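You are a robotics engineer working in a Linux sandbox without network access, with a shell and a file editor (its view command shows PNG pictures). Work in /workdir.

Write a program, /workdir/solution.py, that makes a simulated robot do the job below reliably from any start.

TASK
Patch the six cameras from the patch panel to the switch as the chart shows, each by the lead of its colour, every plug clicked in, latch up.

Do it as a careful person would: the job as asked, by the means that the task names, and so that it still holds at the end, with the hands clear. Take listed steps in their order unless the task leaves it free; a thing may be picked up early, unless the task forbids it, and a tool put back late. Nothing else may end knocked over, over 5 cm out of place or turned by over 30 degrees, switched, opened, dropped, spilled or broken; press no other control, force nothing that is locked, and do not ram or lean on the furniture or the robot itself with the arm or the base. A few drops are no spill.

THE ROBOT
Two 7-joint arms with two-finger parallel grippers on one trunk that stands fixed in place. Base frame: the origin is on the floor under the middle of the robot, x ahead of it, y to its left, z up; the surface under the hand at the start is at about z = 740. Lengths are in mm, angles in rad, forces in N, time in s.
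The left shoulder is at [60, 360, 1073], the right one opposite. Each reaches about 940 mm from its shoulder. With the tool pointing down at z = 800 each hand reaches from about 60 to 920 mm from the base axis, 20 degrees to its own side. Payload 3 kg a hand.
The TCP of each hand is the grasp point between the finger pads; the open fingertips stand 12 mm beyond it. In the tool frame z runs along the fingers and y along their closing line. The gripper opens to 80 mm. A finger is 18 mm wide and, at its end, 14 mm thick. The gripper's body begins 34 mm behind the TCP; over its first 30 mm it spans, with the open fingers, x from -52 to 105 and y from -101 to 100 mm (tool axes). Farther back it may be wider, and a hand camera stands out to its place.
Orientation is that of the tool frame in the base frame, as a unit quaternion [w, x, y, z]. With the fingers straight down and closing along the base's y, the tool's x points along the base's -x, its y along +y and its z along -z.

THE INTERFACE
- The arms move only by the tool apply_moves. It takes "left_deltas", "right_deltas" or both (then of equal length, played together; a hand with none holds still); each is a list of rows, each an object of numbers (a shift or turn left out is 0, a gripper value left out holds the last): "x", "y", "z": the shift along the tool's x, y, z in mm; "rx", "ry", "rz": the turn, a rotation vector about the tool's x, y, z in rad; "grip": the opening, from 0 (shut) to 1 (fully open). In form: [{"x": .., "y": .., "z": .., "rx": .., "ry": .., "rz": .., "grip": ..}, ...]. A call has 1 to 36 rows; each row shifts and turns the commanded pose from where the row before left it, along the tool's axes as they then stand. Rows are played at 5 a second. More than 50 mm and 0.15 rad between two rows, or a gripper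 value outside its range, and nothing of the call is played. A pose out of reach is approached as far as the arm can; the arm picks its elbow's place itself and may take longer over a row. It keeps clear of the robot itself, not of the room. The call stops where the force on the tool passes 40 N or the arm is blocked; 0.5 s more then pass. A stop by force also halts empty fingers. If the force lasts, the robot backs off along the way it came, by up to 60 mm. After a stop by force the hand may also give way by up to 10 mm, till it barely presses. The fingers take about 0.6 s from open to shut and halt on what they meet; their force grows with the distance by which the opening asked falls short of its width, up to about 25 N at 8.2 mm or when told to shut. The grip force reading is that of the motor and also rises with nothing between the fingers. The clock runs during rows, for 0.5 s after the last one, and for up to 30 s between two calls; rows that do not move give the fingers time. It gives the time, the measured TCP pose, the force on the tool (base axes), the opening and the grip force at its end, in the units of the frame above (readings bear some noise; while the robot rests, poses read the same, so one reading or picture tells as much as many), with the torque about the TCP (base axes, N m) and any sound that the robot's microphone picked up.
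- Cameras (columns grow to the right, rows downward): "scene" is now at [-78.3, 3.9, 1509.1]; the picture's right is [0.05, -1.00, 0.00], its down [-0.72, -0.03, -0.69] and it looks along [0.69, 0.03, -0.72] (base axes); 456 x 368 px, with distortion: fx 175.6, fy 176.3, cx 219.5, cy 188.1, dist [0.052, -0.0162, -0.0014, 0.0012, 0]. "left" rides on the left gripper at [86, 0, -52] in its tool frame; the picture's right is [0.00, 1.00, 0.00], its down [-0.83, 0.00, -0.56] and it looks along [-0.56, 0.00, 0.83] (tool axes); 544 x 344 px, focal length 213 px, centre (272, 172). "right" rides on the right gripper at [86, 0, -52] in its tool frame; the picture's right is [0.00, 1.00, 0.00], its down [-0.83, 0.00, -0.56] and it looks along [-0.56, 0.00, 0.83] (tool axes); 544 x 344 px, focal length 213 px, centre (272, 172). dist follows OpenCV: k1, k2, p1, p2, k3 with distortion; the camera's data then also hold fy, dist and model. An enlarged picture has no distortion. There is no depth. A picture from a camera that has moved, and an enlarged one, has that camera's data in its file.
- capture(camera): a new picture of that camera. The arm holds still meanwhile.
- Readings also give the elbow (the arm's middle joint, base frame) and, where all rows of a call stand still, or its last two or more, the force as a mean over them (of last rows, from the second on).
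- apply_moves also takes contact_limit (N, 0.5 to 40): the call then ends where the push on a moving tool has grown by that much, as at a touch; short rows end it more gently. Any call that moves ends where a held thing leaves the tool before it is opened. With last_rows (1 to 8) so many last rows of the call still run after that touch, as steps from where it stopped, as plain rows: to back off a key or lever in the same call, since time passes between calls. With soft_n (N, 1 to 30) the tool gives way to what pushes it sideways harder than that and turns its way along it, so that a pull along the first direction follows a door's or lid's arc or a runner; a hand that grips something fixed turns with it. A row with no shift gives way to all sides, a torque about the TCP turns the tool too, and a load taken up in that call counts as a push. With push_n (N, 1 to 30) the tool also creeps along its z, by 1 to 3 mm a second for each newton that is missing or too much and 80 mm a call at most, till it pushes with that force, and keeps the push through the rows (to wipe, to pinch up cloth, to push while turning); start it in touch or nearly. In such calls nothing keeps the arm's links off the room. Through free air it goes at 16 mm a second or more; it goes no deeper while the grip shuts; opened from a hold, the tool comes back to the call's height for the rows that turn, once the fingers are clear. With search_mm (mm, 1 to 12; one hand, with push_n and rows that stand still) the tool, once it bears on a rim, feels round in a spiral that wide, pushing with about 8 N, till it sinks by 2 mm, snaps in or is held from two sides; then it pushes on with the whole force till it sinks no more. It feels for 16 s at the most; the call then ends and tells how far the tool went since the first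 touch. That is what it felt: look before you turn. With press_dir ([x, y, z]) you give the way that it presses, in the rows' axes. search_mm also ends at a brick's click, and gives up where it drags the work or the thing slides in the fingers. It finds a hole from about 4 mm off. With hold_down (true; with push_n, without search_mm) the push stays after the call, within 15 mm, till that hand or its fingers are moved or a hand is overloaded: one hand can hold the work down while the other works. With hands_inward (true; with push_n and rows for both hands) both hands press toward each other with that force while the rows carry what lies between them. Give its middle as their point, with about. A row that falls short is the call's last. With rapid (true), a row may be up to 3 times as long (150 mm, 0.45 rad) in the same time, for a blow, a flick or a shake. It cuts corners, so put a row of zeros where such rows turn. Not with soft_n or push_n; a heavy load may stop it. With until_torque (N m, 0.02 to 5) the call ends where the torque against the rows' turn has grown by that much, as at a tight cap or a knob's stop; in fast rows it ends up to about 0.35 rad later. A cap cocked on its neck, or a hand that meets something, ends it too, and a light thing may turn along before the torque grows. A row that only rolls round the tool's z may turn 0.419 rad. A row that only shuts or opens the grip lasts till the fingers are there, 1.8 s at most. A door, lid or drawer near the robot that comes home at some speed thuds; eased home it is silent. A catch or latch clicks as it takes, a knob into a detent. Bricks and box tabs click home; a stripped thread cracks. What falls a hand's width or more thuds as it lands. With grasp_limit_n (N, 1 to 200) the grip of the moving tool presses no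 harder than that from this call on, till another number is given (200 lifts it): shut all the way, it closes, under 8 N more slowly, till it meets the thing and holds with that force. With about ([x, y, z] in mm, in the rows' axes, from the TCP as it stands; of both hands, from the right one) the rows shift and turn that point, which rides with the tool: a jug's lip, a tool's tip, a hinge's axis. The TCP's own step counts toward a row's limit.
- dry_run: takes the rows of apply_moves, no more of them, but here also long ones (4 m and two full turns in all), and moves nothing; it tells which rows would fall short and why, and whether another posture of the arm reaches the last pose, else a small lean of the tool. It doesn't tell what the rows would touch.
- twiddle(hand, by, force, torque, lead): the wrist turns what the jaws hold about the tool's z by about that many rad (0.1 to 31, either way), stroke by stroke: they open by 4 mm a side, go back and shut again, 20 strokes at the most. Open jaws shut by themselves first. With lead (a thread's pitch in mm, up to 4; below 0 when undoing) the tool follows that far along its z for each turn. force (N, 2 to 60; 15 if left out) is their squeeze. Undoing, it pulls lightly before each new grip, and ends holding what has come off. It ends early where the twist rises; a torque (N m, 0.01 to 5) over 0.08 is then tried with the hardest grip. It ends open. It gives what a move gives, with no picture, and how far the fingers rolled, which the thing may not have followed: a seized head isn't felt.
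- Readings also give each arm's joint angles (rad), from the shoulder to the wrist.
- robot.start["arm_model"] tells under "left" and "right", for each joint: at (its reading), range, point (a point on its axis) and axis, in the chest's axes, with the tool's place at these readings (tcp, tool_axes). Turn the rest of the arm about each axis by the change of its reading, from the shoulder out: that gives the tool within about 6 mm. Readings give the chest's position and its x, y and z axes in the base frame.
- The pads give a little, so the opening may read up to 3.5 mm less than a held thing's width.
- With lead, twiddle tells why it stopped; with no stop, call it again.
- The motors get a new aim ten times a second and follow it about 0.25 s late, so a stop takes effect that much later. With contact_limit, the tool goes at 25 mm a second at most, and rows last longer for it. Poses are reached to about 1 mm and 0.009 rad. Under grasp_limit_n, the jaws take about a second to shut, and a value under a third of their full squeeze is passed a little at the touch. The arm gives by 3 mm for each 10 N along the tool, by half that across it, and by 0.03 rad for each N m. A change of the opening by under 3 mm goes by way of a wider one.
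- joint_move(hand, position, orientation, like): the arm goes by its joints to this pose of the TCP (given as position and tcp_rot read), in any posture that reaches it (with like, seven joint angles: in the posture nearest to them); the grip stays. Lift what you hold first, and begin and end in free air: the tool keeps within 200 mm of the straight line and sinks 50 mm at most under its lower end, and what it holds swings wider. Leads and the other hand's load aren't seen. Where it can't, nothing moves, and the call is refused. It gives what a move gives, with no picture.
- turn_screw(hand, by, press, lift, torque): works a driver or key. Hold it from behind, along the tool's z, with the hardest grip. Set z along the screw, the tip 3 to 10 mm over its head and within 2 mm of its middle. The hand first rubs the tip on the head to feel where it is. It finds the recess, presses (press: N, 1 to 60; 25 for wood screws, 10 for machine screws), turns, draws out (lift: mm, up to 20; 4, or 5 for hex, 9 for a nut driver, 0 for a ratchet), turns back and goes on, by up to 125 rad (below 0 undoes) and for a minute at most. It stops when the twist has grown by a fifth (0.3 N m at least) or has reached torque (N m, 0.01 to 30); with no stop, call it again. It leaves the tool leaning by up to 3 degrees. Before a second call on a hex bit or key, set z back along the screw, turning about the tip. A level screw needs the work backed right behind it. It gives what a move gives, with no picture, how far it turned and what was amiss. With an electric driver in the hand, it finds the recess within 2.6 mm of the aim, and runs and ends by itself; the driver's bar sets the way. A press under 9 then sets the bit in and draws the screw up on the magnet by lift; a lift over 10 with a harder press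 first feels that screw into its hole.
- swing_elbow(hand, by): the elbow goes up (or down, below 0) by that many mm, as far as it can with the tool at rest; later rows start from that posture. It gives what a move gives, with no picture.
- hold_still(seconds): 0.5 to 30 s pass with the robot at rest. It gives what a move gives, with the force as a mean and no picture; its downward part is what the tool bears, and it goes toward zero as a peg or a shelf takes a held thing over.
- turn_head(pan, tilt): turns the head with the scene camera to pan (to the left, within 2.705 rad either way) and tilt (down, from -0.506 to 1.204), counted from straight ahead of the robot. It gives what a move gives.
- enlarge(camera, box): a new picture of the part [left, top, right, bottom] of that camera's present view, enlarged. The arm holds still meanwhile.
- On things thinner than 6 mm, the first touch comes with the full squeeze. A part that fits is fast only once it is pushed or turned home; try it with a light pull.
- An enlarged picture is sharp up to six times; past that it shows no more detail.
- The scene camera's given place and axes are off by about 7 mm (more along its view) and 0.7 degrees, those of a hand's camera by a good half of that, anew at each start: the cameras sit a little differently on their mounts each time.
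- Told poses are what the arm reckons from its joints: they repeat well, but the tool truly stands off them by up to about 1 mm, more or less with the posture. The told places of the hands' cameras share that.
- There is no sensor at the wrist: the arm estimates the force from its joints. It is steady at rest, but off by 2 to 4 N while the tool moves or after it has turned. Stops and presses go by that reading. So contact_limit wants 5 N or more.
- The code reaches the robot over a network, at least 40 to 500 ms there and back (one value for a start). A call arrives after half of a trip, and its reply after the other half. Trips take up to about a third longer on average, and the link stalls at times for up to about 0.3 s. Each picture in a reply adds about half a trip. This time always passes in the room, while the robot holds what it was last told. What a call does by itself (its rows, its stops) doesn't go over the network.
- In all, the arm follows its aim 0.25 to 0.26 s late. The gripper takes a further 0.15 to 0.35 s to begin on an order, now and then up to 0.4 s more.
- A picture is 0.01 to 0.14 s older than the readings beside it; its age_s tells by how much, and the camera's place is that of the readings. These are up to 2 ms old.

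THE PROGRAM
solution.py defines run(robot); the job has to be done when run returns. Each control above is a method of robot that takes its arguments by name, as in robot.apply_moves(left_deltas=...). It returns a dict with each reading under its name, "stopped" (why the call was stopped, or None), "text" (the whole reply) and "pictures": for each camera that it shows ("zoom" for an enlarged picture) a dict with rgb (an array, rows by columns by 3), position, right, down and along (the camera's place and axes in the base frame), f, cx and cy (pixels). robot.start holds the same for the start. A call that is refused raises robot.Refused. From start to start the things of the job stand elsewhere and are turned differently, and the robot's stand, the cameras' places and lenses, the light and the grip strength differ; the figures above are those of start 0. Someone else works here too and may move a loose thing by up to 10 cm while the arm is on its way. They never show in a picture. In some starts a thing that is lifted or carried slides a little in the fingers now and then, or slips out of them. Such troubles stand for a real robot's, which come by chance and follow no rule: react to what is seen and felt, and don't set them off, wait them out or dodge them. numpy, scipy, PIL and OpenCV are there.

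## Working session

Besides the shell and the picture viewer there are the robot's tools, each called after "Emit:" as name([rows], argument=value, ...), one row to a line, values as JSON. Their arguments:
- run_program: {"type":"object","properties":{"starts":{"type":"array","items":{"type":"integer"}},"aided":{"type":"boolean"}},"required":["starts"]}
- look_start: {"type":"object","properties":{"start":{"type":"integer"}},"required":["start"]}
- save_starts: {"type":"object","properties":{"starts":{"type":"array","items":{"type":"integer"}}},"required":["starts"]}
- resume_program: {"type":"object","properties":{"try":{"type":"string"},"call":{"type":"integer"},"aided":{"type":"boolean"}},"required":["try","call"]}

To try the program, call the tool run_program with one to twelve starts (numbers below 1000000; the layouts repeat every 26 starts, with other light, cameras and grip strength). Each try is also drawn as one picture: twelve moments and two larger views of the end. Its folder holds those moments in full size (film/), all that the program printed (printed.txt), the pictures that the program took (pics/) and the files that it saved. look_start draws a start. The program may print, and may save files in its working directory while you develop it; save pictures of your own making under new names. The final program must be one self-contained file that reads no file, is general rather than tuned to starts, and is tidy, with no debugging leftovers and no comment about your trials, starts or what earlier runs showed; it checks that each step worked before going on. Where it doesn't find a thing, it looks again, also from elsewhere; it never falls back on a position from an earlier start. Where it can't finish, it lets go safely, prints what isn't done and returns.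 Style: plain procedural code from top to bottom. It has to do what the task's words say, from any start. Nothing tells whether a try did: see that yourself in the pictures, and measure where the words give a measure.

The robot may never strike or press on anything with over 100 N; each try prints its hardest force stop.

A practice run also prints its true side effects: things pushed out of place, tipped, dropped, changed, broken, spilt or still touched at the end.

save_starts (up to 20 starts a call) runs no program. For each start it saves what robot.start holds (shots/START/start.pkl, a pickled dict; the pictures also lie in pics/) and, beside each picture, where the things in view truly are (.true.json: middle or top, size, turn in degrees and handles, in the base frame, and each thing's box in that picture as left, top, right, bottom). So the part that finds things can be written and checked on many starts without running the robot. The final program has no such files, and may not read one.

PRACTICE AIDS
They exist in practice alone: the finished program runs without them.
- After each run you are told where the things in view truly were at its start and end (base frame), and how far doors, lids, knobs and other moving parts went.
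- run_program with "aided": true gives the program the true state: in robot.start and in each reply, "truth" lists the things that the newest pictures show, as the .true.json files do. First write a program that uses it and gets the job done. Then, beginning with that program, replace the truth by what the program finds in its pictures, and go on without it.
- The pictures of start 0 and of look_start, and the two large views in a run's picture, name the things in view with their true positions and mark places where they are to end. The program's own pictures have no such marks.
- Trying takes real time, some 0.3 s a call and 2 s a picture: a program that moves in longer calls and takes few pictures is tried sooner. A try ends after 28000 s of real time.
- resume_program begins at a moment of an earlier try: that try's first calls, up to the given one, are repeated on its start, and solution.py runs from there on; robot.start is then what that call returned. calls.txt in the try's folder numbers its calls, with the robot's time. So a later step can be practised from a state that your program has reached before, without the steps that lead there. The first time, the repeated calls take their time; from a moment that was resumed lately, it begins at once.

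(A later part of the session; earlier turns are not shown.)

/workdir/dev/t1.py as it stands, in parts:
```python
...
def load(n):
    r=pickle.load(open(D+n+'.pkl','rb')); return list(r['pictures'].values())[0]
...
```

View /workdir/pics/m3.png

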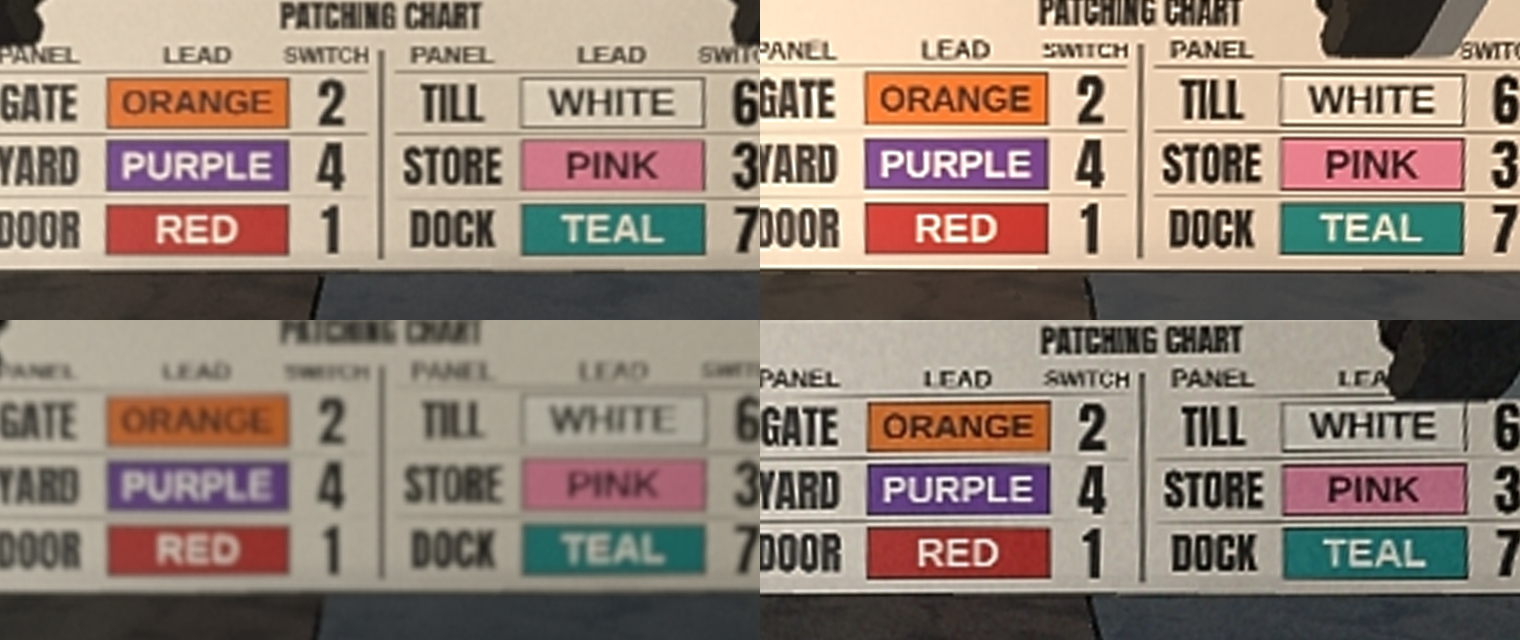

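```bash
cd /workdir; ls; ls dev runs; cat dev/base.py; cat dev/vis0.py
```

```text
dev
pics
runs
shots
solution.py
start0
dev:
base.py
cal_0_left.pkl
cal_0_right.pkl
cal_10_left.pkl
cal_10_right.pkl
cal_4_left.pkl
cal_4_right.pkl
mont.py
show.sh
t1.py
t2.py
t3.py
t4.py
vis0.py

runs:
002_start1
004_start0
005_start0
006_start0
006_start10
006_start4
007_start0
008_start0
009_start0
010_start0
010_start26
import numpy as np, cv2, pickle, time
from scipy.spatial.transform import Rotation as Rot
np.set_printoptions(precision=2, suppress=True, linewidth=200)
S = {'cmd': {}}

def log(*a):
    with open('log.txt', 'a') as f: print(*a, file=f)

def note(r):
    S['r'] = r
    return r

def pose(hand):
    r = S['r']
    q = r[hand + '_tcp_rot']
    return np.array(r[hand + '_position'], float), Rot.from_quat([q[1], q[2], q[3], q[0]]).as_matrix()

def begin(robot):
    note(robot.start if 'left_position' in robot.start else robot.hold_still(seconds=0.5))
    for h in ('left', 'right'): S['cmd'][h] = pose(h)

DOWN = np.array([[-1., 0, 0], [0, 1, 0], [0, 0, -1]])

def ori(yaw=0., pitch=0., roll=0.):
    return Rot.from_euler('ZXY', [yaw, roll, -pitch], degrees=True).as_matrix() @ DOWN

def rows_to(p0, R0, p1, R1, step=40., rstep=0.14, n=None):
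    rv = Rot.from_matrix(R0.T @ R1).as_rotvec()
    if n is None:
        n = max(1, int(np.ceil(np.linalg.norm(p1 - p0) / step)), int(np.ceil(np.linalg.norm(rv) / rstep)))
    rows = []
    R = R0
    for i in range(n):
        d = R.T @ (p1 - p0) / n
        rows.append(dict(x=d[0], y=d[1], z=d[2], rx=rv[0] / n, ry=rv[1] / n, rz=rv[2] / n))
        R = R @ Rot.from_rotvec(rv / n).as_matrix()
    return [{k: float(v) for k, v in r.items()} for r in rows]

USUAL = ('position', 'tcp_rot', 'wrist_force', 'torque', 'width', 'gripper_force', 'joint', 'elbow', 'chest', 'head', 'mean force', 't: ')
def brief(r, hand, tag=''):
    extra = [l for l in r['text'].split('\n') if not any(u in l.split(':')[0] + ': ' for u in USUAL) or 'stop' in l]
    log(tag, 't', r['t'], r[hand + '_position'], 'F', r[hand + '_wrist_force'], 'w', r[hand + '_width'], 'el', r[hand + '_elbow'], extra)

def go(robot, hand, p, R=None, grip=None, step=40., **kw):
    p0, R0 = S['cmd'][hand]
    if R is None: R = R0
    p = np.array(p, float)
    rows = rows_to(p0, R0, p, R, step)
    if grip is not None: rows[0]['grip'] = grip
    S['cmd'][hand] = (p, R)
    for i in range(0, len(rows), 36):
        r = note(robot.apply_moves(**{hand + '_deltas': rows[i:i + 36]}, **kw))
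        if r['stopped'] or 'push_n' in kw:
            S['cmd'][hand] = pose(hand); break
    brief(r, hand, 'go %s' % p)
    return r

def grip(robot, hand, w, **kw):
    r = note(robot.apply_moves(**{hand + '_deltas': [dict(grip=w / 80)]}, **kw)); brief(r, hand, 'grip %s' % w)
    return r

def keep(name, r):
    pickle.dump(r, open(name + '.pkl', 'wb'))

def tr(r, name):
    for t in r.get('truth') or []:
        if name in t['name']: log('   ', t)

def look(robot, hand, target, half):
    p, R = pose(hand)
    c = p + R @ [86, 0, -52]
    d = R.T @ (np.array(target) - c)
    z = d @ [-.56, 0, .828]
    u = 272 + 212.8 * d[1] / z; v = 172 + 212.8 * (d @ [-.828, 0, -.56]) / z
    return robot.enlarge(camera=hand, box=[int(max(0, u - half)), int(max(0, v - half * .63)), int(min(544, u + half)), int(min(344, v + half * .63))])
import numpy as np, cv2, pickle
from scipy.spatial.transform import Rotation as Rot
from scipy.optimize import least_squares
np.set_printoptions(precision=3,suppress=True,linewidth=200)
def cam_of(p):
    A=np.column_stack([p['right'],p['down'],p['along']]); u,_,vt=np.linalg.svd(A)
    return dict(c=np.array(p['position'],float),A=u@vt,f=p['f'],cx=p['cx'],cy=p['cy'],rgb=p['rgb'])
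def corr(cam,m):
    return dict(cam,c=cam['c']+cam['A']@m[:3],A=cam['A']@Rot.from_rotvec(m[3:6]).as_matrix())
def proj(cam,P):
    q=(np.asarray(P)-cam['c'])@cam['A']
    z=np.maximum(q[...,2],1e-3)
    return np.stack([cam['cx']-.5+cam['f']*q[...,0]/z,cam['cy']-.5+cam['f']*q[...,1]/z],-1)
def warp(cam,o,a,b,us,vs,img=None):
    P=o+us[None,:,None]*a+vs[:,None,None]*b
    uv=proj(cam,P).astype(np.float32)
    return cv2.remap(cam['rgb'] if img is None else img,uv[...,0],uv[...,1],cv2.INTER_CUBIC)
def Rz(a): return Rot.from_rotvec([0,0,a]).as_matrix()
JY=np.r_[191.5-28*np.arange(6),4.5-28*np.arange(8)]
def ring(res):
    u=np.arange(-10,10.01,res); v=np.arange(-9,9.01,res)
    U,V=np.meshgrid(u,v)
    d=np.maximum(abs(U)-7.15,abs(V)-6.0)
    return np.exp(-d**2/2/.8**2).astype(np.float32)
def find_ring(cam,P,yaw,reach=7):
    res=.25
    R=Rz(yaw); T=ring(res)
    us=np.arange(-10-reach,10.01+reach,res); vs=np.arange(-9-reach,9.01+reach,res)
    cs=proj(cam,[P+R[:,1]*a+R[:,2]*b for a in(-12,12) for b in (-11,11)])
    if (cs<0).any() or (cs>[543,343]).any(): return None
    g=warp(cam,P,R[:,1],R[:,2],us,vs).astype(np.float32).mean(2)
    m=cv2.matchTemplate(g,T,cv2.TM_CCOEFF_NORMED)
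    i,j=np.unravel_index(m.argmax(),m.shape)
    if not(0<i<m.shape[0]-1 and 0<j<m.shape[1]-1): return None
    di=(m[i-1,j]-m[i+1,j])/2/(m[i-1,j]-2*m[i,j]+m[i+1,j]); dj=(m[i,j-1]-m[i,j+1])/2/(m[i,j-1]-2*m[i,j]+m[i,j+1])
    return P+R[:,1]*((j+dj)*res-reach)+R[:,2]*((i+di)*res-reach), m[i,j]
if __name__=='__main__':
  for s,b0 in ((0,[735,-25,788,-0.008]),(4,[792.5,-29,788,0.017]),(10,[747.5,-128,788,-0.037])):
    for h in ('right','left'):
        obs=[]; M=[]
        for i in range(6):
            z=pickle.load(open(f'/workdir/runs/006_start{s}/{h}_c{i}.pkl','rb')); cam=cam_of(z['pictures']['zoom'])
            p,R=z['pose']; M.append(np.r_[R.T@(cam['c']-p),R.T@cam['A'][:,2]])
            for k,y in enumerate(JY):
                r=find_ring(cam,np.array(b0[:3])+Rz(b0[3])[:,1]*y,b0[3])
                if r and r[1]>.7: obs.append((cam,k,proj(cam,r[0]),r[1],i))
        def res(x):
            jy=np.r_[x[11]/2+x[10]*np.arange(5,-1,-1),-x[11]/2-x[10]*np.arange(8)]; jy-=(jy[0]+jy[-1])/2
            return np.concatenate([proj(corr(c,x[4:10]),x[:3]+Rz(x[3])[:,1]*jy[k])-uv for c,k,uv,_,_ in obs])
        f=least_squares(res,np.r_[b0,np.zeros(6),28,47],x_scale=[1,1,1,.01,1,1,1,.01,.01,.01,1,1])
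        print(s,h,len(obs),'score %.2f'%np.mean([o[3] for o in obs]),f.x,'rms %.2f'%np.sqrt(np.mean(f.fun**2)))
        print('     told mount',np.mean(M,0),np.std(M,0))
        pickle.dump(f.x,open(f'/workdir/dev/cal_{s}_{h}.pkl','wb'))
```

```bash
cd /workdir; cat solution.py | tail -120; cat dev/t2.py; cat dev/t4.py; cat dev/mont.py dev/show.sh
```

```text
    for h in ('left', 'right'): S['cmd'][h] = pose(h)

DOWN = np.array([[-1., 0, 0], [0, 1, 0], [0, 0, -1]])

def ori(yaw=0., pitch=0., roll=0.):
    return Rot.from_euler('ZXY', [yaw, roll, -pitch], degrees=True).as_matrix() @ DOWN

def rows_to(p0, R0, p1, R1, step=40., rstep=0.14, n=None):
    rv = Rot.from_matrix(R0.T @ R1).as_rotvec()
    if n is None:
        n = max(1, int(np.ceil(np.linalg.norm(p1 - p0) / step)), int(np.ceil(np.linalg.norm(rv) / rstep)))
    rows = []
    R = R0
    for i in range(n):
        d = R.T @ (p1 - p0) / n
        rows.append(dict(x=d[0], y=d[1], z=d[2], rx=rv[0] / n, ry=rv[1] / n, rz=rv[2] / n))
        R = R @ Rot.from_rotvec(rv / n).as_matrix()
    return [{k: float(v) for k, v in r.items()} for r in rows]

USUAL = ('position', 'tcp_rot', 'wrist_force', 'torque', 'width', 'gripper_force', 'joint', 'elbow', 'chest', 'head', 'mean force', 't: ')
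def brief(r, hand, tag=''):
    extra = [l for l in r['text'].split('\n') if not any(u in l.split(':')[0] + ': ' for u in USUAL) or 'stop' in l]
    log(tag, 't', r['t'], r[hand + '_position'], 'F', r[hand + '_wrist_force'], 'w', r[hand + '_width'], 'el', r[hand + '_elbow'], extra)

def go(robot, hand, p, R=None, grip=None, step=40., **kw):
    p0, R0 = S['cmd'][hand]
    if R is None: R = R0
    p = np.array(p, float)
    rows = rows_to(p0, R0, p, R, step)
    if grip is not None: rows[0]['grip'] = grip
    S['cmd'][hand] = (p, R)
    for i in range(0, len(rows), 36):
        r = note(robot.apply_moves(**{hand + '_deltas': rows[i:i + 36]}, **kw))
        if r['stopped'] or 'push_n' in kw:
            S['cmd'][hand] = pose(hand); break
    brief(r, hand, 'go %s' % p)
    return r

def grip(robot, hand, w, **kw):
    r = note(robot.apply_moves(**{hand + '_deltas': [dict(grip=w / 80)]}, **kw)); brief(r, hand, 'grip %s' % w)
    return r

def keep(name, r):
    pickle.dump(r, open(name + '.pkl', 'wb'))

def tr(r, name):
    for t in r.get('truth') or []:
        if name in t['name']: log('   ', t)

def look(robot, hand, target, half):
    p, R = pose(hand)
    c = p + R @ [86, 0, -52]
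    d = R.T @ (np.array(target) - c)
    z = d @ [-.56, 0, .828]
    u = 272 + 212.8 * d[1] / z; v = 172 + 212.8 * (d @ [-.828, 0, -.56]) / z
    return robot.enlarge(camera=hand, box=[int(max(0, u - half)), int(max(0, v - half * .63)), int(min(544, u + half)), int(min(344, v + half * .63))])
import os
K = np.array([735, -25.5, 0.])
def kit(x, y, z): return K + [x, y, z]

def tolerance(robot):
    go(robot, 'right', [497.5, -83, 800], ori(90, 12), grip=26 / 80)
    go(robot, 'right', [497.5, -83, 761], ori(90, 12), step=10)
    grip(robot, 'right', 0)
    p, R = pose('right')
    go(robot, 'right', [497, -81, 820], ori(90, 12), step=20)
    J = np.array([735, -25.5 + 52, 785.8 + p[2] - 753])
    go(robot, 'right', J + [-40, 0, 0], ori(0, 12), step=20)
    for dy, dz in [(0, 0), (1, 0), (2, 0), (3, 0), (-1, 0), (-2, 0), (-3, 0), (0, 1), (0, -1), (0, 2), (0, -2), (0, 3), (0, -3), (0, 0)]:
        go(robot, 'right', J + [-34, dy, dz], step=5)
        a = pose('right')[0] - J
        r = go(robot, 'right', J + [-24, dy, dz], step=1.5)
        log('   TRY', dy, dz, a, pose('right')[0] - J, r['right_wrist_force'])
        go(robot, 'right', J + [-36, dy, dz], step=5)
    robot.enlarge(camera='right', box=[200, 205, 344, 296])

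def over(robot):
    go(robot, 'right', [480, -330, 1000], ori(0, 0))
    go(robot, 'left', [520, -25, 1080], ori(0, -25), grip=1)
    robot.capture(camera='left')
    go(robot, 'left', [480, 300, 1000], ori(0, 0))

def fan(robot):
    for hand, s in (('right', -1), ('left', 1)):
        xs = [-236, -194, -166, -124, -96, -54]
        for i, ang in enumerate([58, 53, 47, 42, 36, 30]):
            x = xs[i]; y = 88.; a0 = 0
            if i >= 4:
                go(robot, hand, kit(x + 17, s * 100, 840), ori(0, 28), grip=0)
                go(robot, hand, kit(x + 17, s * 100, 763), step=15)
                x2 = -115
                go(robot, hand, kit(x2 + 9, s * 102, 763), step=8)
                go(robot, hand, kit(x2 + 12, s * 102, 830))
                a0 = (x - x2) / 4
                go(robot, hand, kit(x2 - 3, s * 92, 830), ori(-s * (90 + a0), 0), grip=.4)
                r = robot.capture(camera=hand)
                xg, y = x2 - 3, 92
            else:
                xg = x
                go(robot, hand, kit(xg, s * y, 800), ori(-s * 90, 0), grip=14 / 80)
            go(robot, hand, kit(xg, s * y, 760.5), step=12)
            grip(robot, hand, 0)
            a = np.radians(ang); rad = 208
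            tx, ty = x - rad * np.sin(a), 300 - rad * np.cos(a)
            go(robot, hand, kit(xg, s * y, 772))
            if i < 4:
                go(robot, hand, kit(x - rad * np.sin(a / 2), s * (300 - rad * np.cos(a / 2)), 772), ori(-s * (90 + ang / 2), 0), step=25)
            go(robot, hand, kit(tx, s * ty, 772), ori(-s * (90 + ang), 0), step=25)
            go(robot, hand, kit(tx, s * ty, 761 if tx > -285 else 754))
            grip(robot, hand, 14)
            go(robot, hand, kit(tx, s * ty, 800))
        go(robot, hand, [480, s * 300, 1000], ori(0, 0))
    over(robot)

def run(robot):
    begin(robot)
    t0 = time.time()
    log(os.getcwd(), os.cpu_count(), os.path.exists('/workdir/dev/base.py'))
    (tolerance if abs(robot.start['pictures']['scene']['f'] - 175.6) < .01 else fan)(robot)
    log(time.time() - t0)
from vis0 import *
JY=np.r_[192-28*np.arange(6),4-28*np.arange(8)]
def pads(cam):
    g=cam['rgb'].astype(np.float32).mean(2)
    bg=np.median(g[100:250,240:300])
    m=cv2.morphologyEx((cv2.GaussianBlur(g,(0,0),1)<.45*bg).astype(np.uint8),cv2.MORPH_OPEN,np.ones((7,7)))
    n,l,st,ce=cv2.connectedComponentsWithStats(m)
    idx=sorted(np.argsort(-st[1:,4])[:2]+1,key=lambda i:ce[i][0])
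    return ce[idx],st[idx]
for s,b0 in ((0,[735,-25,788,-0.008]),(4,[792.5,-29,788,0.017]),(10,[747.5,-127,788,-0.035])):
    for h in ('right','left'):
        x=np.r_[b0,np.zeros(6)]
        for it in range(2):
            obs=[]; M=[];As=[]
            for i in range(6):
                z=pickle.load(open(f'/workdir/runs/006_start{s}/{h}_c{i}.pkl','rb')); cam=cam_of(z['pictures']['zoom'])
                p,R=z['pose']; M.append(R.T@(cam['c']-p)); As.append(R.T@cam['A'])
                for k,y in enumerate(JY):
                    cc=corr(cam,x[4:10])
                    r=find_ring(cc,x[:3]+Rz(x[3])[:,1]*y,x[3],7 if it==0 else 3)
                    if r and r[1]>.8: obs.append((cam,k,proj(cc,r[0]),r[1],i))
            def res(x):
                return np.concatenate([proj(corr(c,x[4:10]),x[:3]+Rz(x[3])[:,1]*JY[k])-uv for c,k,uv,_,_ in obs])
            f=least_squares(res,x,x_scale=[1,1,1,.01,1,1,1,.01,.01,.01],loss='soft_l1',f_scale=.3); x=f.x
        r=f.fun.reshape(-1,2); vi=np.array([o[4] for o in obs])
        print(s,h,len(obs),x,'rms %.2f'%np.sqrt(np.mean(f.fun**2)),[r[vi==i].mean(0).round(1).tolist() for i in range(6)])
        m=corr(dict(c=np.mean(M,0),A=Rot.from_matrix(As).mean().as_matrix()),x[4:10])
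        z=pickle.load(open(f'/workdir/runs/006_start{s}/{h}_g100.pkl','rb')); cam=cam_of(z['pictures']['zoom'])
        ce,st=pads(cam)
        d=[m['A']@[(u+.5-cam['cx'])/cam['f'],(v+.5-cam['cy'])/cam['f'],1] for u,v in ce]
        t=(z['width']+9)/(d[1][1]-d[0][1])
        print('      true mount',m['c'],'pads',m['c']+t*d[0],m['c']+t*d[1],st[:,4])
from vis0 import *
X={(0,'right'):[737.854,-27.063,790.134,-0.002,-3.217,1.629,0.142,-0.009,0.005,-0.002],(0,'left'):[735.49,-26.633,786.252,-0.005,-1.528,-1.843,-5.551,0,-0.001,0.002],
(4,'right'):[794.335,-30.366,788.349,0.011,-2.211,0.721,1.713,-0.001,-0.007,-0.001],(4,'left'):[792.305,-28.499,787.203,0.013,0.043,0.98,2.491,0.003,-0.002,-0.006],
(10,'right'):[747.883,-126.024,787.444,-0.032,1.287,1.103,-3.099,0.008,0.004,-0.011],(10,'left'):[750.683,-128.66,785.343,-0.035,0.579,-0.663,-3.41,0.004,-0.001,0.007]}
def chroma(rgb,grey):
    L=np.log((rgb+8.)/(grey+8.)); return (L[...,0]-L[...,1])/2**.5+1j*(L[...,0]+L[...,1]-2*L[...,2])/6**.5
ims=[]
for (s,h),x in X.items():
    x=np.array(x); rays={}
    for n in ['farz','far','c0','c5','g100']:
        z=pickle.load(open(f'/workdir/runs/006_start{s}/{h}_{n}.pkl','rb')); cam=corr(cam_of(list(z['pictures'].values())[0]),x[4:])
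        if n=='farz':
            uv=proj(cam,x[:3]+[-70,0,-39]).astype(int); grey=cam['rgb'][uv[1]-3:uv[1]+3,uv[0]-3:uv[0]+3].mean((0,1)); far=cam
    d=pickle.load(open(f'/workdir/shots/{s}/start.pkl','rb'))
    cams=[far,corr(cam_of(d['pictures'][h]),x[4:])]+[corr(cam_of(pickle.load(open(f'/workdir/runs/006_start{s}/{h}_{n}.pkl','rb'))['pictures']['zoom']),x[4:]) for n in ('c0','c5','g100')]
    R=Rz(x[3])
    def rect(c,x0,t,res=1.):
        return warp(c,x[:3]+R@[x0,0,0],-R[:,1],-R@[np.sin(t),0,np.cos(t)],np.arange(-190,190,res),np.arange(-170,-10,res))
    best=[]
    for x0 in np.arange(80,130,2.):
        for t in np.radians(np.arange(30,62,2.)):
            a=rect(cams[0],x0,t,2).astype(float); e=0
            for c in cams[2:]:
                b=rect(c,x0,t,2).astype(float); m=(b.sum(2)>0); m[:12]=0; m[64:]=0; m[:,:12]=0; m[:,-12:]=0
                e+=np.minimum(abs(a-b)[m],40).mean() if m.sum()>100 else 40
            best.append((e,x0,np.degrees(t)))
    print(s,h,np.array(min(best)))
    ims.append(rect(far,min(best)[1],np.radians(min(best)[2]),.5))
    # pads
    z=pickle.load(open(f'/workdir/runs/006_start{s}/{h}_g100.pkl','rb')); cam=corr(cam_of(z['pictures']['zoom']),x[4:]); p,Rt=z['pose']
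    g=cv2.resize(cv2.GaussianBlur(cam['rgb'].astype(np.float32).mean(2),(0,0),.8),None,fx=3,fy=3,interpolation=cv2.INTER_CUBIC)
    bg=np.median(g[450:750,720:900]); dark=np.percentile(g[450:800],2)
    m=cv2.morphologyEx((g<(bg+dark)/2).astype(np.uint8),cv2.MORPH_OPEN,np.ones((21,21)))
    n,l,st,ce=cv2.connectedComponentsWithStats(m); F=[]
    for sg in (-1,1):
        uv=(proj(cam,p+Rt@[0,sg*44.5,0])*3).astype(int); i=l[uv[1],uv[0]]
        F.append(((st[i,0]+st[i,2] if sg<0 else st[i,0])/3,st[i,1]/3))
    dd=[Rt.T@cam['A']@[(u-cam['cx'])/cam['f'],(v-cam['cy'])/cam['f'],1] for u,v in F]
    t=z['width']/(dd[1][1]-dd[0][1]); c=Rt.T@(cam['c']-p)
    print('    pads',np.array(F).ravel(),c+t*dd[0],c+t*dd[1])
cv2.imwrite('../pics/m3.png',np.vstack([np.hstack(ims[i:i+2]) for i in (0,2)])[...,::-1])
import sys, cv2, numpy as np
# usage: mont.py out cols scale files...
out, cols, sc = sys.argv[1], int(sys.argv[2]), float(sys.argv[3])
ims=[]
for f in sys.argv[4:]:
    im=cv2.imread(f)
    if 'scene' not in f and 'film' not in f and 'dbg' not in f: im=im[::-1,::-1]
    im=cv2.resize(np.ascontiguousarray(im),None,fx=sc,fy=sc,interpolation=cv2.INTER_CUBIC if sc>=1 else cv2.INTER_AREA)
    cv2.putText(im,f.split('/')[-1][:-4],(3,12),0,0.45,(0,255,255),1)
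    ims.append(im)
h=max(i.shape[0] for i in ims); w=max(i.shape[1] for i in ims)
ims=[cv2.copyMakeBorder(i,0,h-i.shape[0],0,w-i.shape[1],0) for i in ims]
while len(ims)%cols: ims.append(np.zeros_like(ims[0]))
cv2.imwrite(out,np.vstack([np.hstack(ims[i:i+cols]) for i in range(0,len(ims),cols)]))
#!/bin/bash
# show.sh [cols] [scale] : newest run's log and pictures
d=$(ls -dt /workdir/runs/*/ | head -1); cd $d; echo $d; cut -c1-420 log.txt
python3 /workdir/dev/mont.py /workdir/pics/m3.png ${1:-3} ${2:-1} $(ls pics/*.png | grep -v 000_)
```

View /workdir/start0/pics/000_scene.png

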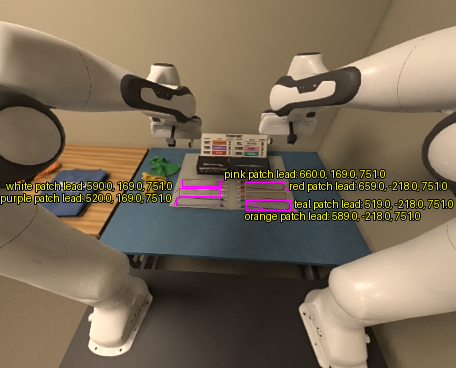

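```bash
cd /workdir; ls runs/008_start0 runs/008_start0/pics runs/010_start26/pics runs/006_start0/pics; cat shots/0/pics/000_scene.true.json | head -c 3000; python3 dev/mont.py pics/m3.png 2 1.5 runs/010_start26/pics/158_left.png shots/0/pics/000_left.png shots/0/pics/000_right.png $(ls runs/008_start0/pics/*zoom.png | tail -3)
```

```text
runs/006_start0/pics:
000_left.json
000_left.png
000_right.json
000_right.png
000_scene.json
000_scene.png
003_right.json
003_right.png
004_zoom.json
004_zoom.png
007_zoom.json
007_zoom.png
009_zoom.json
009_zoom.png
012_zoom.json
012_zoom.png
015_zoom.json
015_zoom.png
017_zoom.json
017_zoom.png
020_zoom.json
020_zoom.png
023_zoom.json
023_zoom.png
026_zoom.json
026_zoom.png
028_zoom.json
028_zoom.png
032_left.json
032_left.png
033_zoom.json
033_zoom.png
036_zoom.json
036_zoom.png
038_zoom.json
038_zoom.png
041_zoom.json
041_zoom.png
043_zoom.json
043_zoom.png
046_zoom.json
046_zoom.png
048_zoom.json
048_zoom.png
052_zoom.json
052_zoom.png
054_zoom.json
054_zoom.png
057_zoom.json
057_zoom.png

runs/008_start0:
calls.txt
film
film.png
g.pkl
h.pkl
i.pkl
il.pkl
log.txt
pics
printed.txt
solution.py

runs/008_start0/pics:
000_left.json
000_left.png
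000_right.json
000_right.png
000_scene.json
000_scene.png
016_zoom.json
016_zoom.png
018_zoom.json
018_zoom.png
021_left.json
021_left.png
025_left.json
025_left.png
026_zoom.json
026_zoom.png
028_zoom.json
028_zoom.png
029_zoom.json
029_zoom.png
032_zoom.json
032_zoom.png
033_zoom.json
033_zoom.png
036_zoom.json
036_zoom.png
037_zoom.json
037_zoom.png

runs/010_start26/pics:
000_left.json
000_left.png
000_right.json
000_right.png
000_scene.json
000_scene.png
053_right.json
053_right.png
070_right.json
070_right.png
130_left.json
130_left.png
145_left.json
145_left.png
158_left.json
158_left.png
{"time_s": 0.0, "things": [{"name": "orange patch lead", "centre": [589.0, -218.0, 751.0], "corners": [[568.0, -97.0, 753.0], [573.0, -324.0, 750.0], [605.0, -324.0, 750.0], [610.0, -98.0, 753.0]], "top_z": 753.0, "box": [245, 191, 287, 200]}, {"name": "first orange patch plug", "centre": [568.0, -76.0, 753.0], "size": [13.0, 10.0, 45.0], "yaw": 0.0, "tilt": 90, "foot_top_z": [748.0, 758.0]}, {"name": "second orange patch plug", "centre": [611.0, -76.0, 753.0], "size": [13.0, 10.0, 45.0], "yaw": 0.0, "tilt": 90, "foot_top_z": [748.0, 758.0]}, {"name": "purple patch lead", "centre": [520.0, 169.0, 751.0], "corners": [[503.0, 275.0, 750.0], [499.0, 49.0, 753.0], [541.0, 49.0, 753.0], [537.0, 276.0, 750.0]], "top_z": 753.0, "box": [176, 197, 219, 205]}, {"name": "first purple patch plug", "centre": [499.0, 27.0, 753.0], "size": [13.0, 10.0, 45.0], "yaw": 180.0, "tilt": 90, "foot_top_z": [748.0, 758.0]}, {"name": "second purple patch plug", "centre": [541.0, 27.0, 753.0], "size": [13.0, 10.0, 45.0], "yaw": 180.0, "tilt": 90, "foot_top_z": [748.0, 758.0]}, {"name": "red patch lead", "centre": [659.0, -218.0, 751.0], "corners": [[638.0, -98.0, 753.0], [642.0, -324.0, 750.0], [675.0, -324.0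, 750.0], [680.0, -98.0, 753.0]], "top_z": 753.0, "box": [245, 182, 285, 191]}, {"name": "first red patch plug", "centre": [638.0, -76.0, 753.0], "size": [13.0, 10.0, 45.0], "yaw": 0.0, "tilt": 90, "foot_top_z": [748.0, 758.0]}, {"name": "second red patch plug", "centre": [681.0, -76.0, 753.0], "size": [13.0, 10.0, 45.0], "yaw": 0.0, "tilt": 90, "foot_top_z": [748.0, 758.0]}, {"name": "white patch lead", "centre": [590.0, 169.0, 751.0], "corners": [[574.0, 274.0, 750.0], [569.0, 49.0, 753.0], [611.0, 48.0, 753.0], [607.0, 275.0, 750.0]], "top_z": 753.0, "box": [179, 188, 220, 196]}, {"name": "first white patch plug", "centre": [569.0, 27.0, 753.0], "size": [13.0, 10.0, 45.0], "yaw": 180.0, "tilt": 90, "foot_top_z": [748.0, 758.0]}, {"name": "second white patch plug", "centre": [611.0, 27.0, 753.0], "size": [13.0, 10.0, 45.0], "yaw": 180.0, "tilt": 90, "foot_top_z": [748.0, 758.0]}, {"name": "pink patch lead", "centre": [660.0, 169.0, 751.0], "corners": [[644.0, 275.0, 750.0], [639.0, 48.0, 753.0], [681.0, 48.0, 753.0], [677.0, 275.0, 750.0]], "top_z": 753.0, "box": [182, 179, 220, 186]}, {"name": "first pink patch plug", "centre": [639.0, 27.0, 753.0], "size": [13.0, 10.0, 45.0], "yaw": 180.0, "tilt": 90, "foot_top_z": [748.0, 758.0]}, {"name": "second pink patch plug", "centre": [681.0, 27.0, 753.0], "size": [13.0, 10.0, 45.0], "yaw": 180.0, "tilt": 90, "foot_top_z": [748.0, 758.0]}, {"name": "teal patch lead", "centre": [519.0, -218.0, 751.0], "corners": [[498.0, -97.0, 753.0], [502.0, -324.0, 750.0], [535.0, -324.0, 750.0], [540.0, -97.0, 753.0]], "top_z": 753.0, "box": [246, 200, 290, 210]}]}
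```

View /workdir/pics/m3.png

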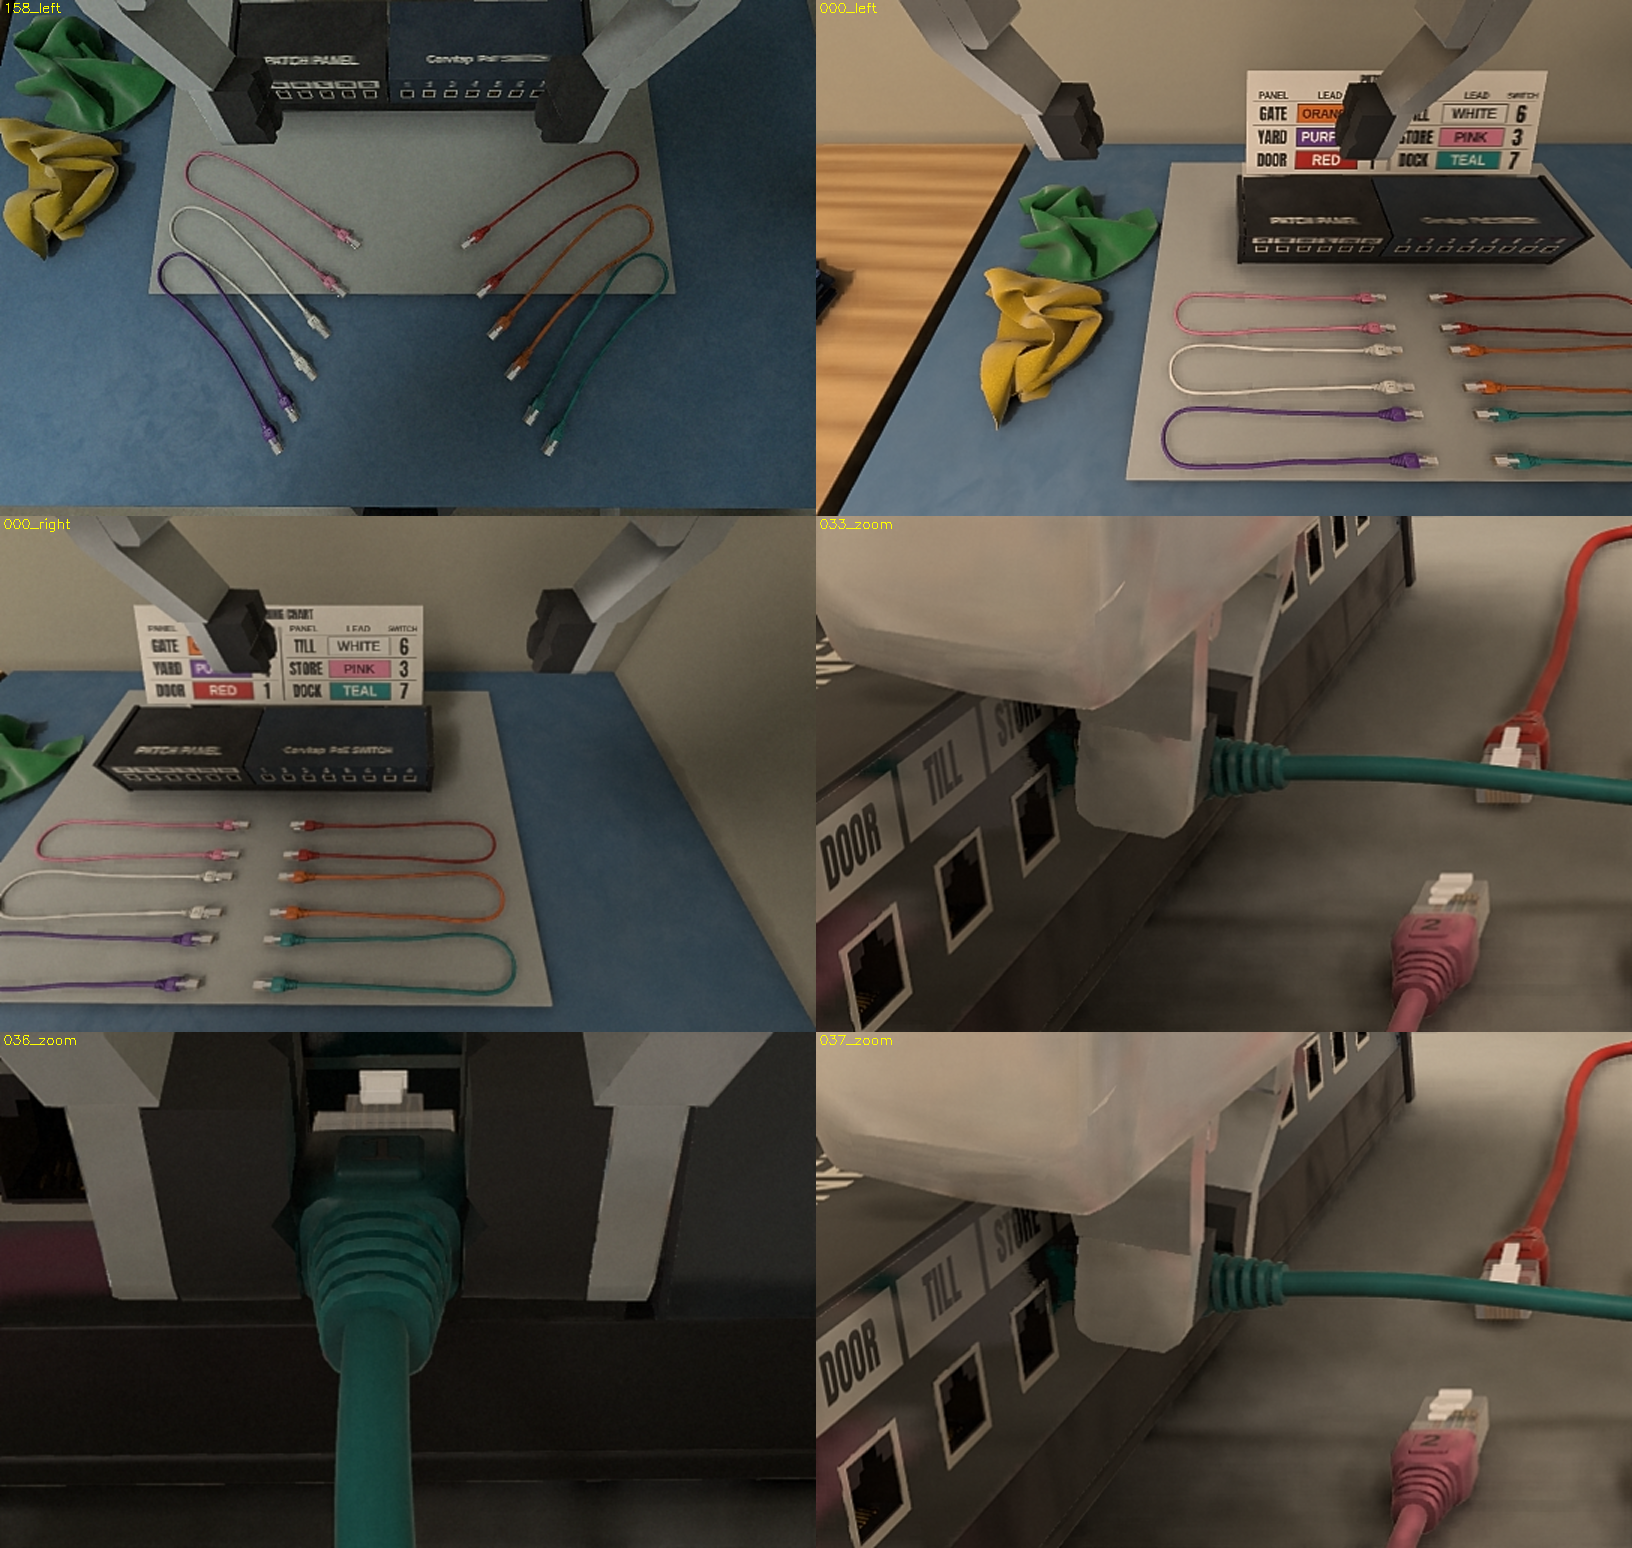

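```bash
mkdir -p /workdir/dev/src; cd /workdir; cat > dev/mot.py <<'EOF'
import numpy as np, cv2, pickle, time, os
from scipy.spatial.transform import Rotation
np.set_printoptions(precision=2, suppress=True, linewidth=200)
SIDE = {'left': 1, 'right': -1}
DOWN = np.diag([-1., 1., -1.])
state = {'aim': {}}
def log(*a):
    with open('log.txt', 'a') as f: print(*a, file=f)
USUAL = ('position', 'tcp_rot', 'wrist_force', 'torque', 'width', 'gripper_force', 'joint', 'elbow', 'chest', 'head', 'mean force', 't: ')
def extra(r):
    return [l for l in r['text'].split('\n') if not any(u in l.split(':')[0] + ': ' for u in USUAL) or 'stop' in l]
def keep(name, r):
    pickle.dump(r, open(name + '.pkl', 'wb'))
def turned(v): return Rotation.from_rotvec(v).as_matrix()
def tool_axes(yaw, pitch): return Rotation.from_euler('ZY', [yaw, -pitch], degrees=True).as_matrix() @ DOWN
def wrap(a, middle=0.): return (a - middle + 180) % 360 - 180 + middle
def measured(hand):
    r = state['reading']; w, x, y, z = r[hand + '_tcp_rot']
    return np.array(r[hand + '_position'], float), Rotation.from_quat([x, y, z, w]).as_matrix()
def as_pose(hand, p, R):
    yaw = wrap(np.degrees(np.arctan2(-R[0, 1], R[1, 1])), -60 * SIDE[hand])
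    return np.r_[p, yaw, np.degrees(np.arctan2(-R[2, 0], -R[2, 2]))]
def aimed(hand): return as_pose(hand, *state['aim'][hand])
def rows_through(hand, stops):
    p, R = state['aim'][hand]; last = aimed(hand); rows = []
    for pose, step in stops:
        way = np.asarray(pose, float) - last
        count = int(max(np.linalg.norm(way[:3]) / step, np.hypot(*way[3:]) / max(7.5, step / 6))) + 1
        for k in range(1, count + 1):
            goal = last + way * k / count
            shift = np.round(R.T @ (goal[:3] - p), 1)
            turn = np.round(Rotation.from_matrix(R.T @ tool_axes(*goal[3:])).as_rotvec(), 3)
            p, R = p + R @ shift, R @ turned(turn)
            rows.append(dict(zip(('x', 'y', 'z', 'rx', 'ry', 'rz'), map(float, np.r_[shift, turn]))))
        last = last + way
    return rows, (p, R)
def play(hand, rows, aim, **options):
    for i in range(0, len(rows), 36):
        r = state['reading'] = state['robot'].apply_moves(**{hand + '_deltas': rows[i:i + 36]}, **options)
        if r['stopped']: break
    p, R = measured(hand)
    lost = r['stopped'] or 'push_n' in options or np.linalg.norm(p - aim[0]) > 10
    log('  %s t %.1f' % (hand, r['t']), 'aim', as_pose(hand, *aim), 'err', as_pose(hand, p, R) - as_pose(hand, *aim), 'F', r[hand + '_wrist_force'], 'w', r[hand + '_width'], extra(r))
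    state['aim'][hand] = (p, R) if lost else aim
    return r
def move(hand, *stops, opening=None, rest=0, **options):
    rows, aim = rows_through(hand, stops)
    if opening is not None: rows[0]['grip'] = opening / 80
    return play(hand, rows + [{'x': 0.}] * rest, aim, **options)
def grip(hand, opening):
    return play(hand, [{'grip': opening / 80}], state['aim'][hand])[hand + '_width']
def begin(robot):
    state['robot'] = robot
    state['reading'] = robot.start if 'left_position' in robot.start else robot.hold_still(seconds=0.5)
    for h in SIDE: state['aim'][h] = measured(h)
def start_no(): return int(os.getcwd().split('start')[-1].split('_')[0].split('/')[0])
def plugs_of(r): return {t['name'].split(' patch')[0]: t for t in r['truth'] if 'plug' in t['name']}
EOF
python3 - <<'EOF'
import json,numpy as np
np.set_printoptions(precision=2,suppress=True)
N={'first teal':(-236,-51.5),'second teal':(-194,-51.5),'first orange':(-166,-51.5),'second orange':(-124,-51.5),'first red':(-96,-51.5),'second red':(-54,-51.5)}
for a,b in (('teal','purple'),('orange','white'),('red','pink')):
    for k in ('first ','second '): N[k+b]=(N[k+a][0],51.5)
K={}
for s in range(26):
    T={}
    for c in ('scene','left','right'):
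        for t in json.load(open(f'/workdir/shots/{s}/pics/000_{c}.true.json'))['things']: T[t['name']]=t
    A=np.array([complex(*N[k]) for k in N if k+' patch plug' in T]); B=np.array([complex(*T[k+' patch plug']['centre'][:2]) for k in N if k+' patch plug' in T])
    d=sum(complex(*T[b+' patch lead']['centre'][:2])-complex(*T[a+' patch lead']['centre'][:2]) for a,b in (('teal','purple'),('orange','white'),('red','pink')))
    yaw=np.angle(d/1j); o=(B-A*np.exp(1j*yaw)).mean()
    K[s]=[round(o.real,1),round(o.imag,1),round(np.degrees(yaw),2)]
    print(s,K[s],abs(B-A*np.exp(1j*yaw)-o).max().round(1),T['first teal patch plug']['centre'][2],T['first teal patch plug']['yaw'])
json.dump({k:[float(x) for x in v] for k,v in K.items()},open('/workdir/dev/kits.json','w'))
EOF
head -3 runs/010_start26/log.txt | cut -c1-200
```

```text
/workdir/runs/010_start26 2 True
go [ 499.  -113.5  800. ] t 3.0 [498.9, -113.9, 799.8] F [0.2, -0.9, 0.4] w 14.1 el [249.1, -295.0, 1331.0] []
go [ 499.  -113.5  760.5] t 4.6 [499.3, -113.7, 760.7] F [-1.6, -0.4, 0.0] w 14.1 el [272.9, -283.9, 1308.0] []Traceback (most recent call last):
  File "<stdin>", line 15, in <module>
KeyError: 'first teal patch plug'
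```

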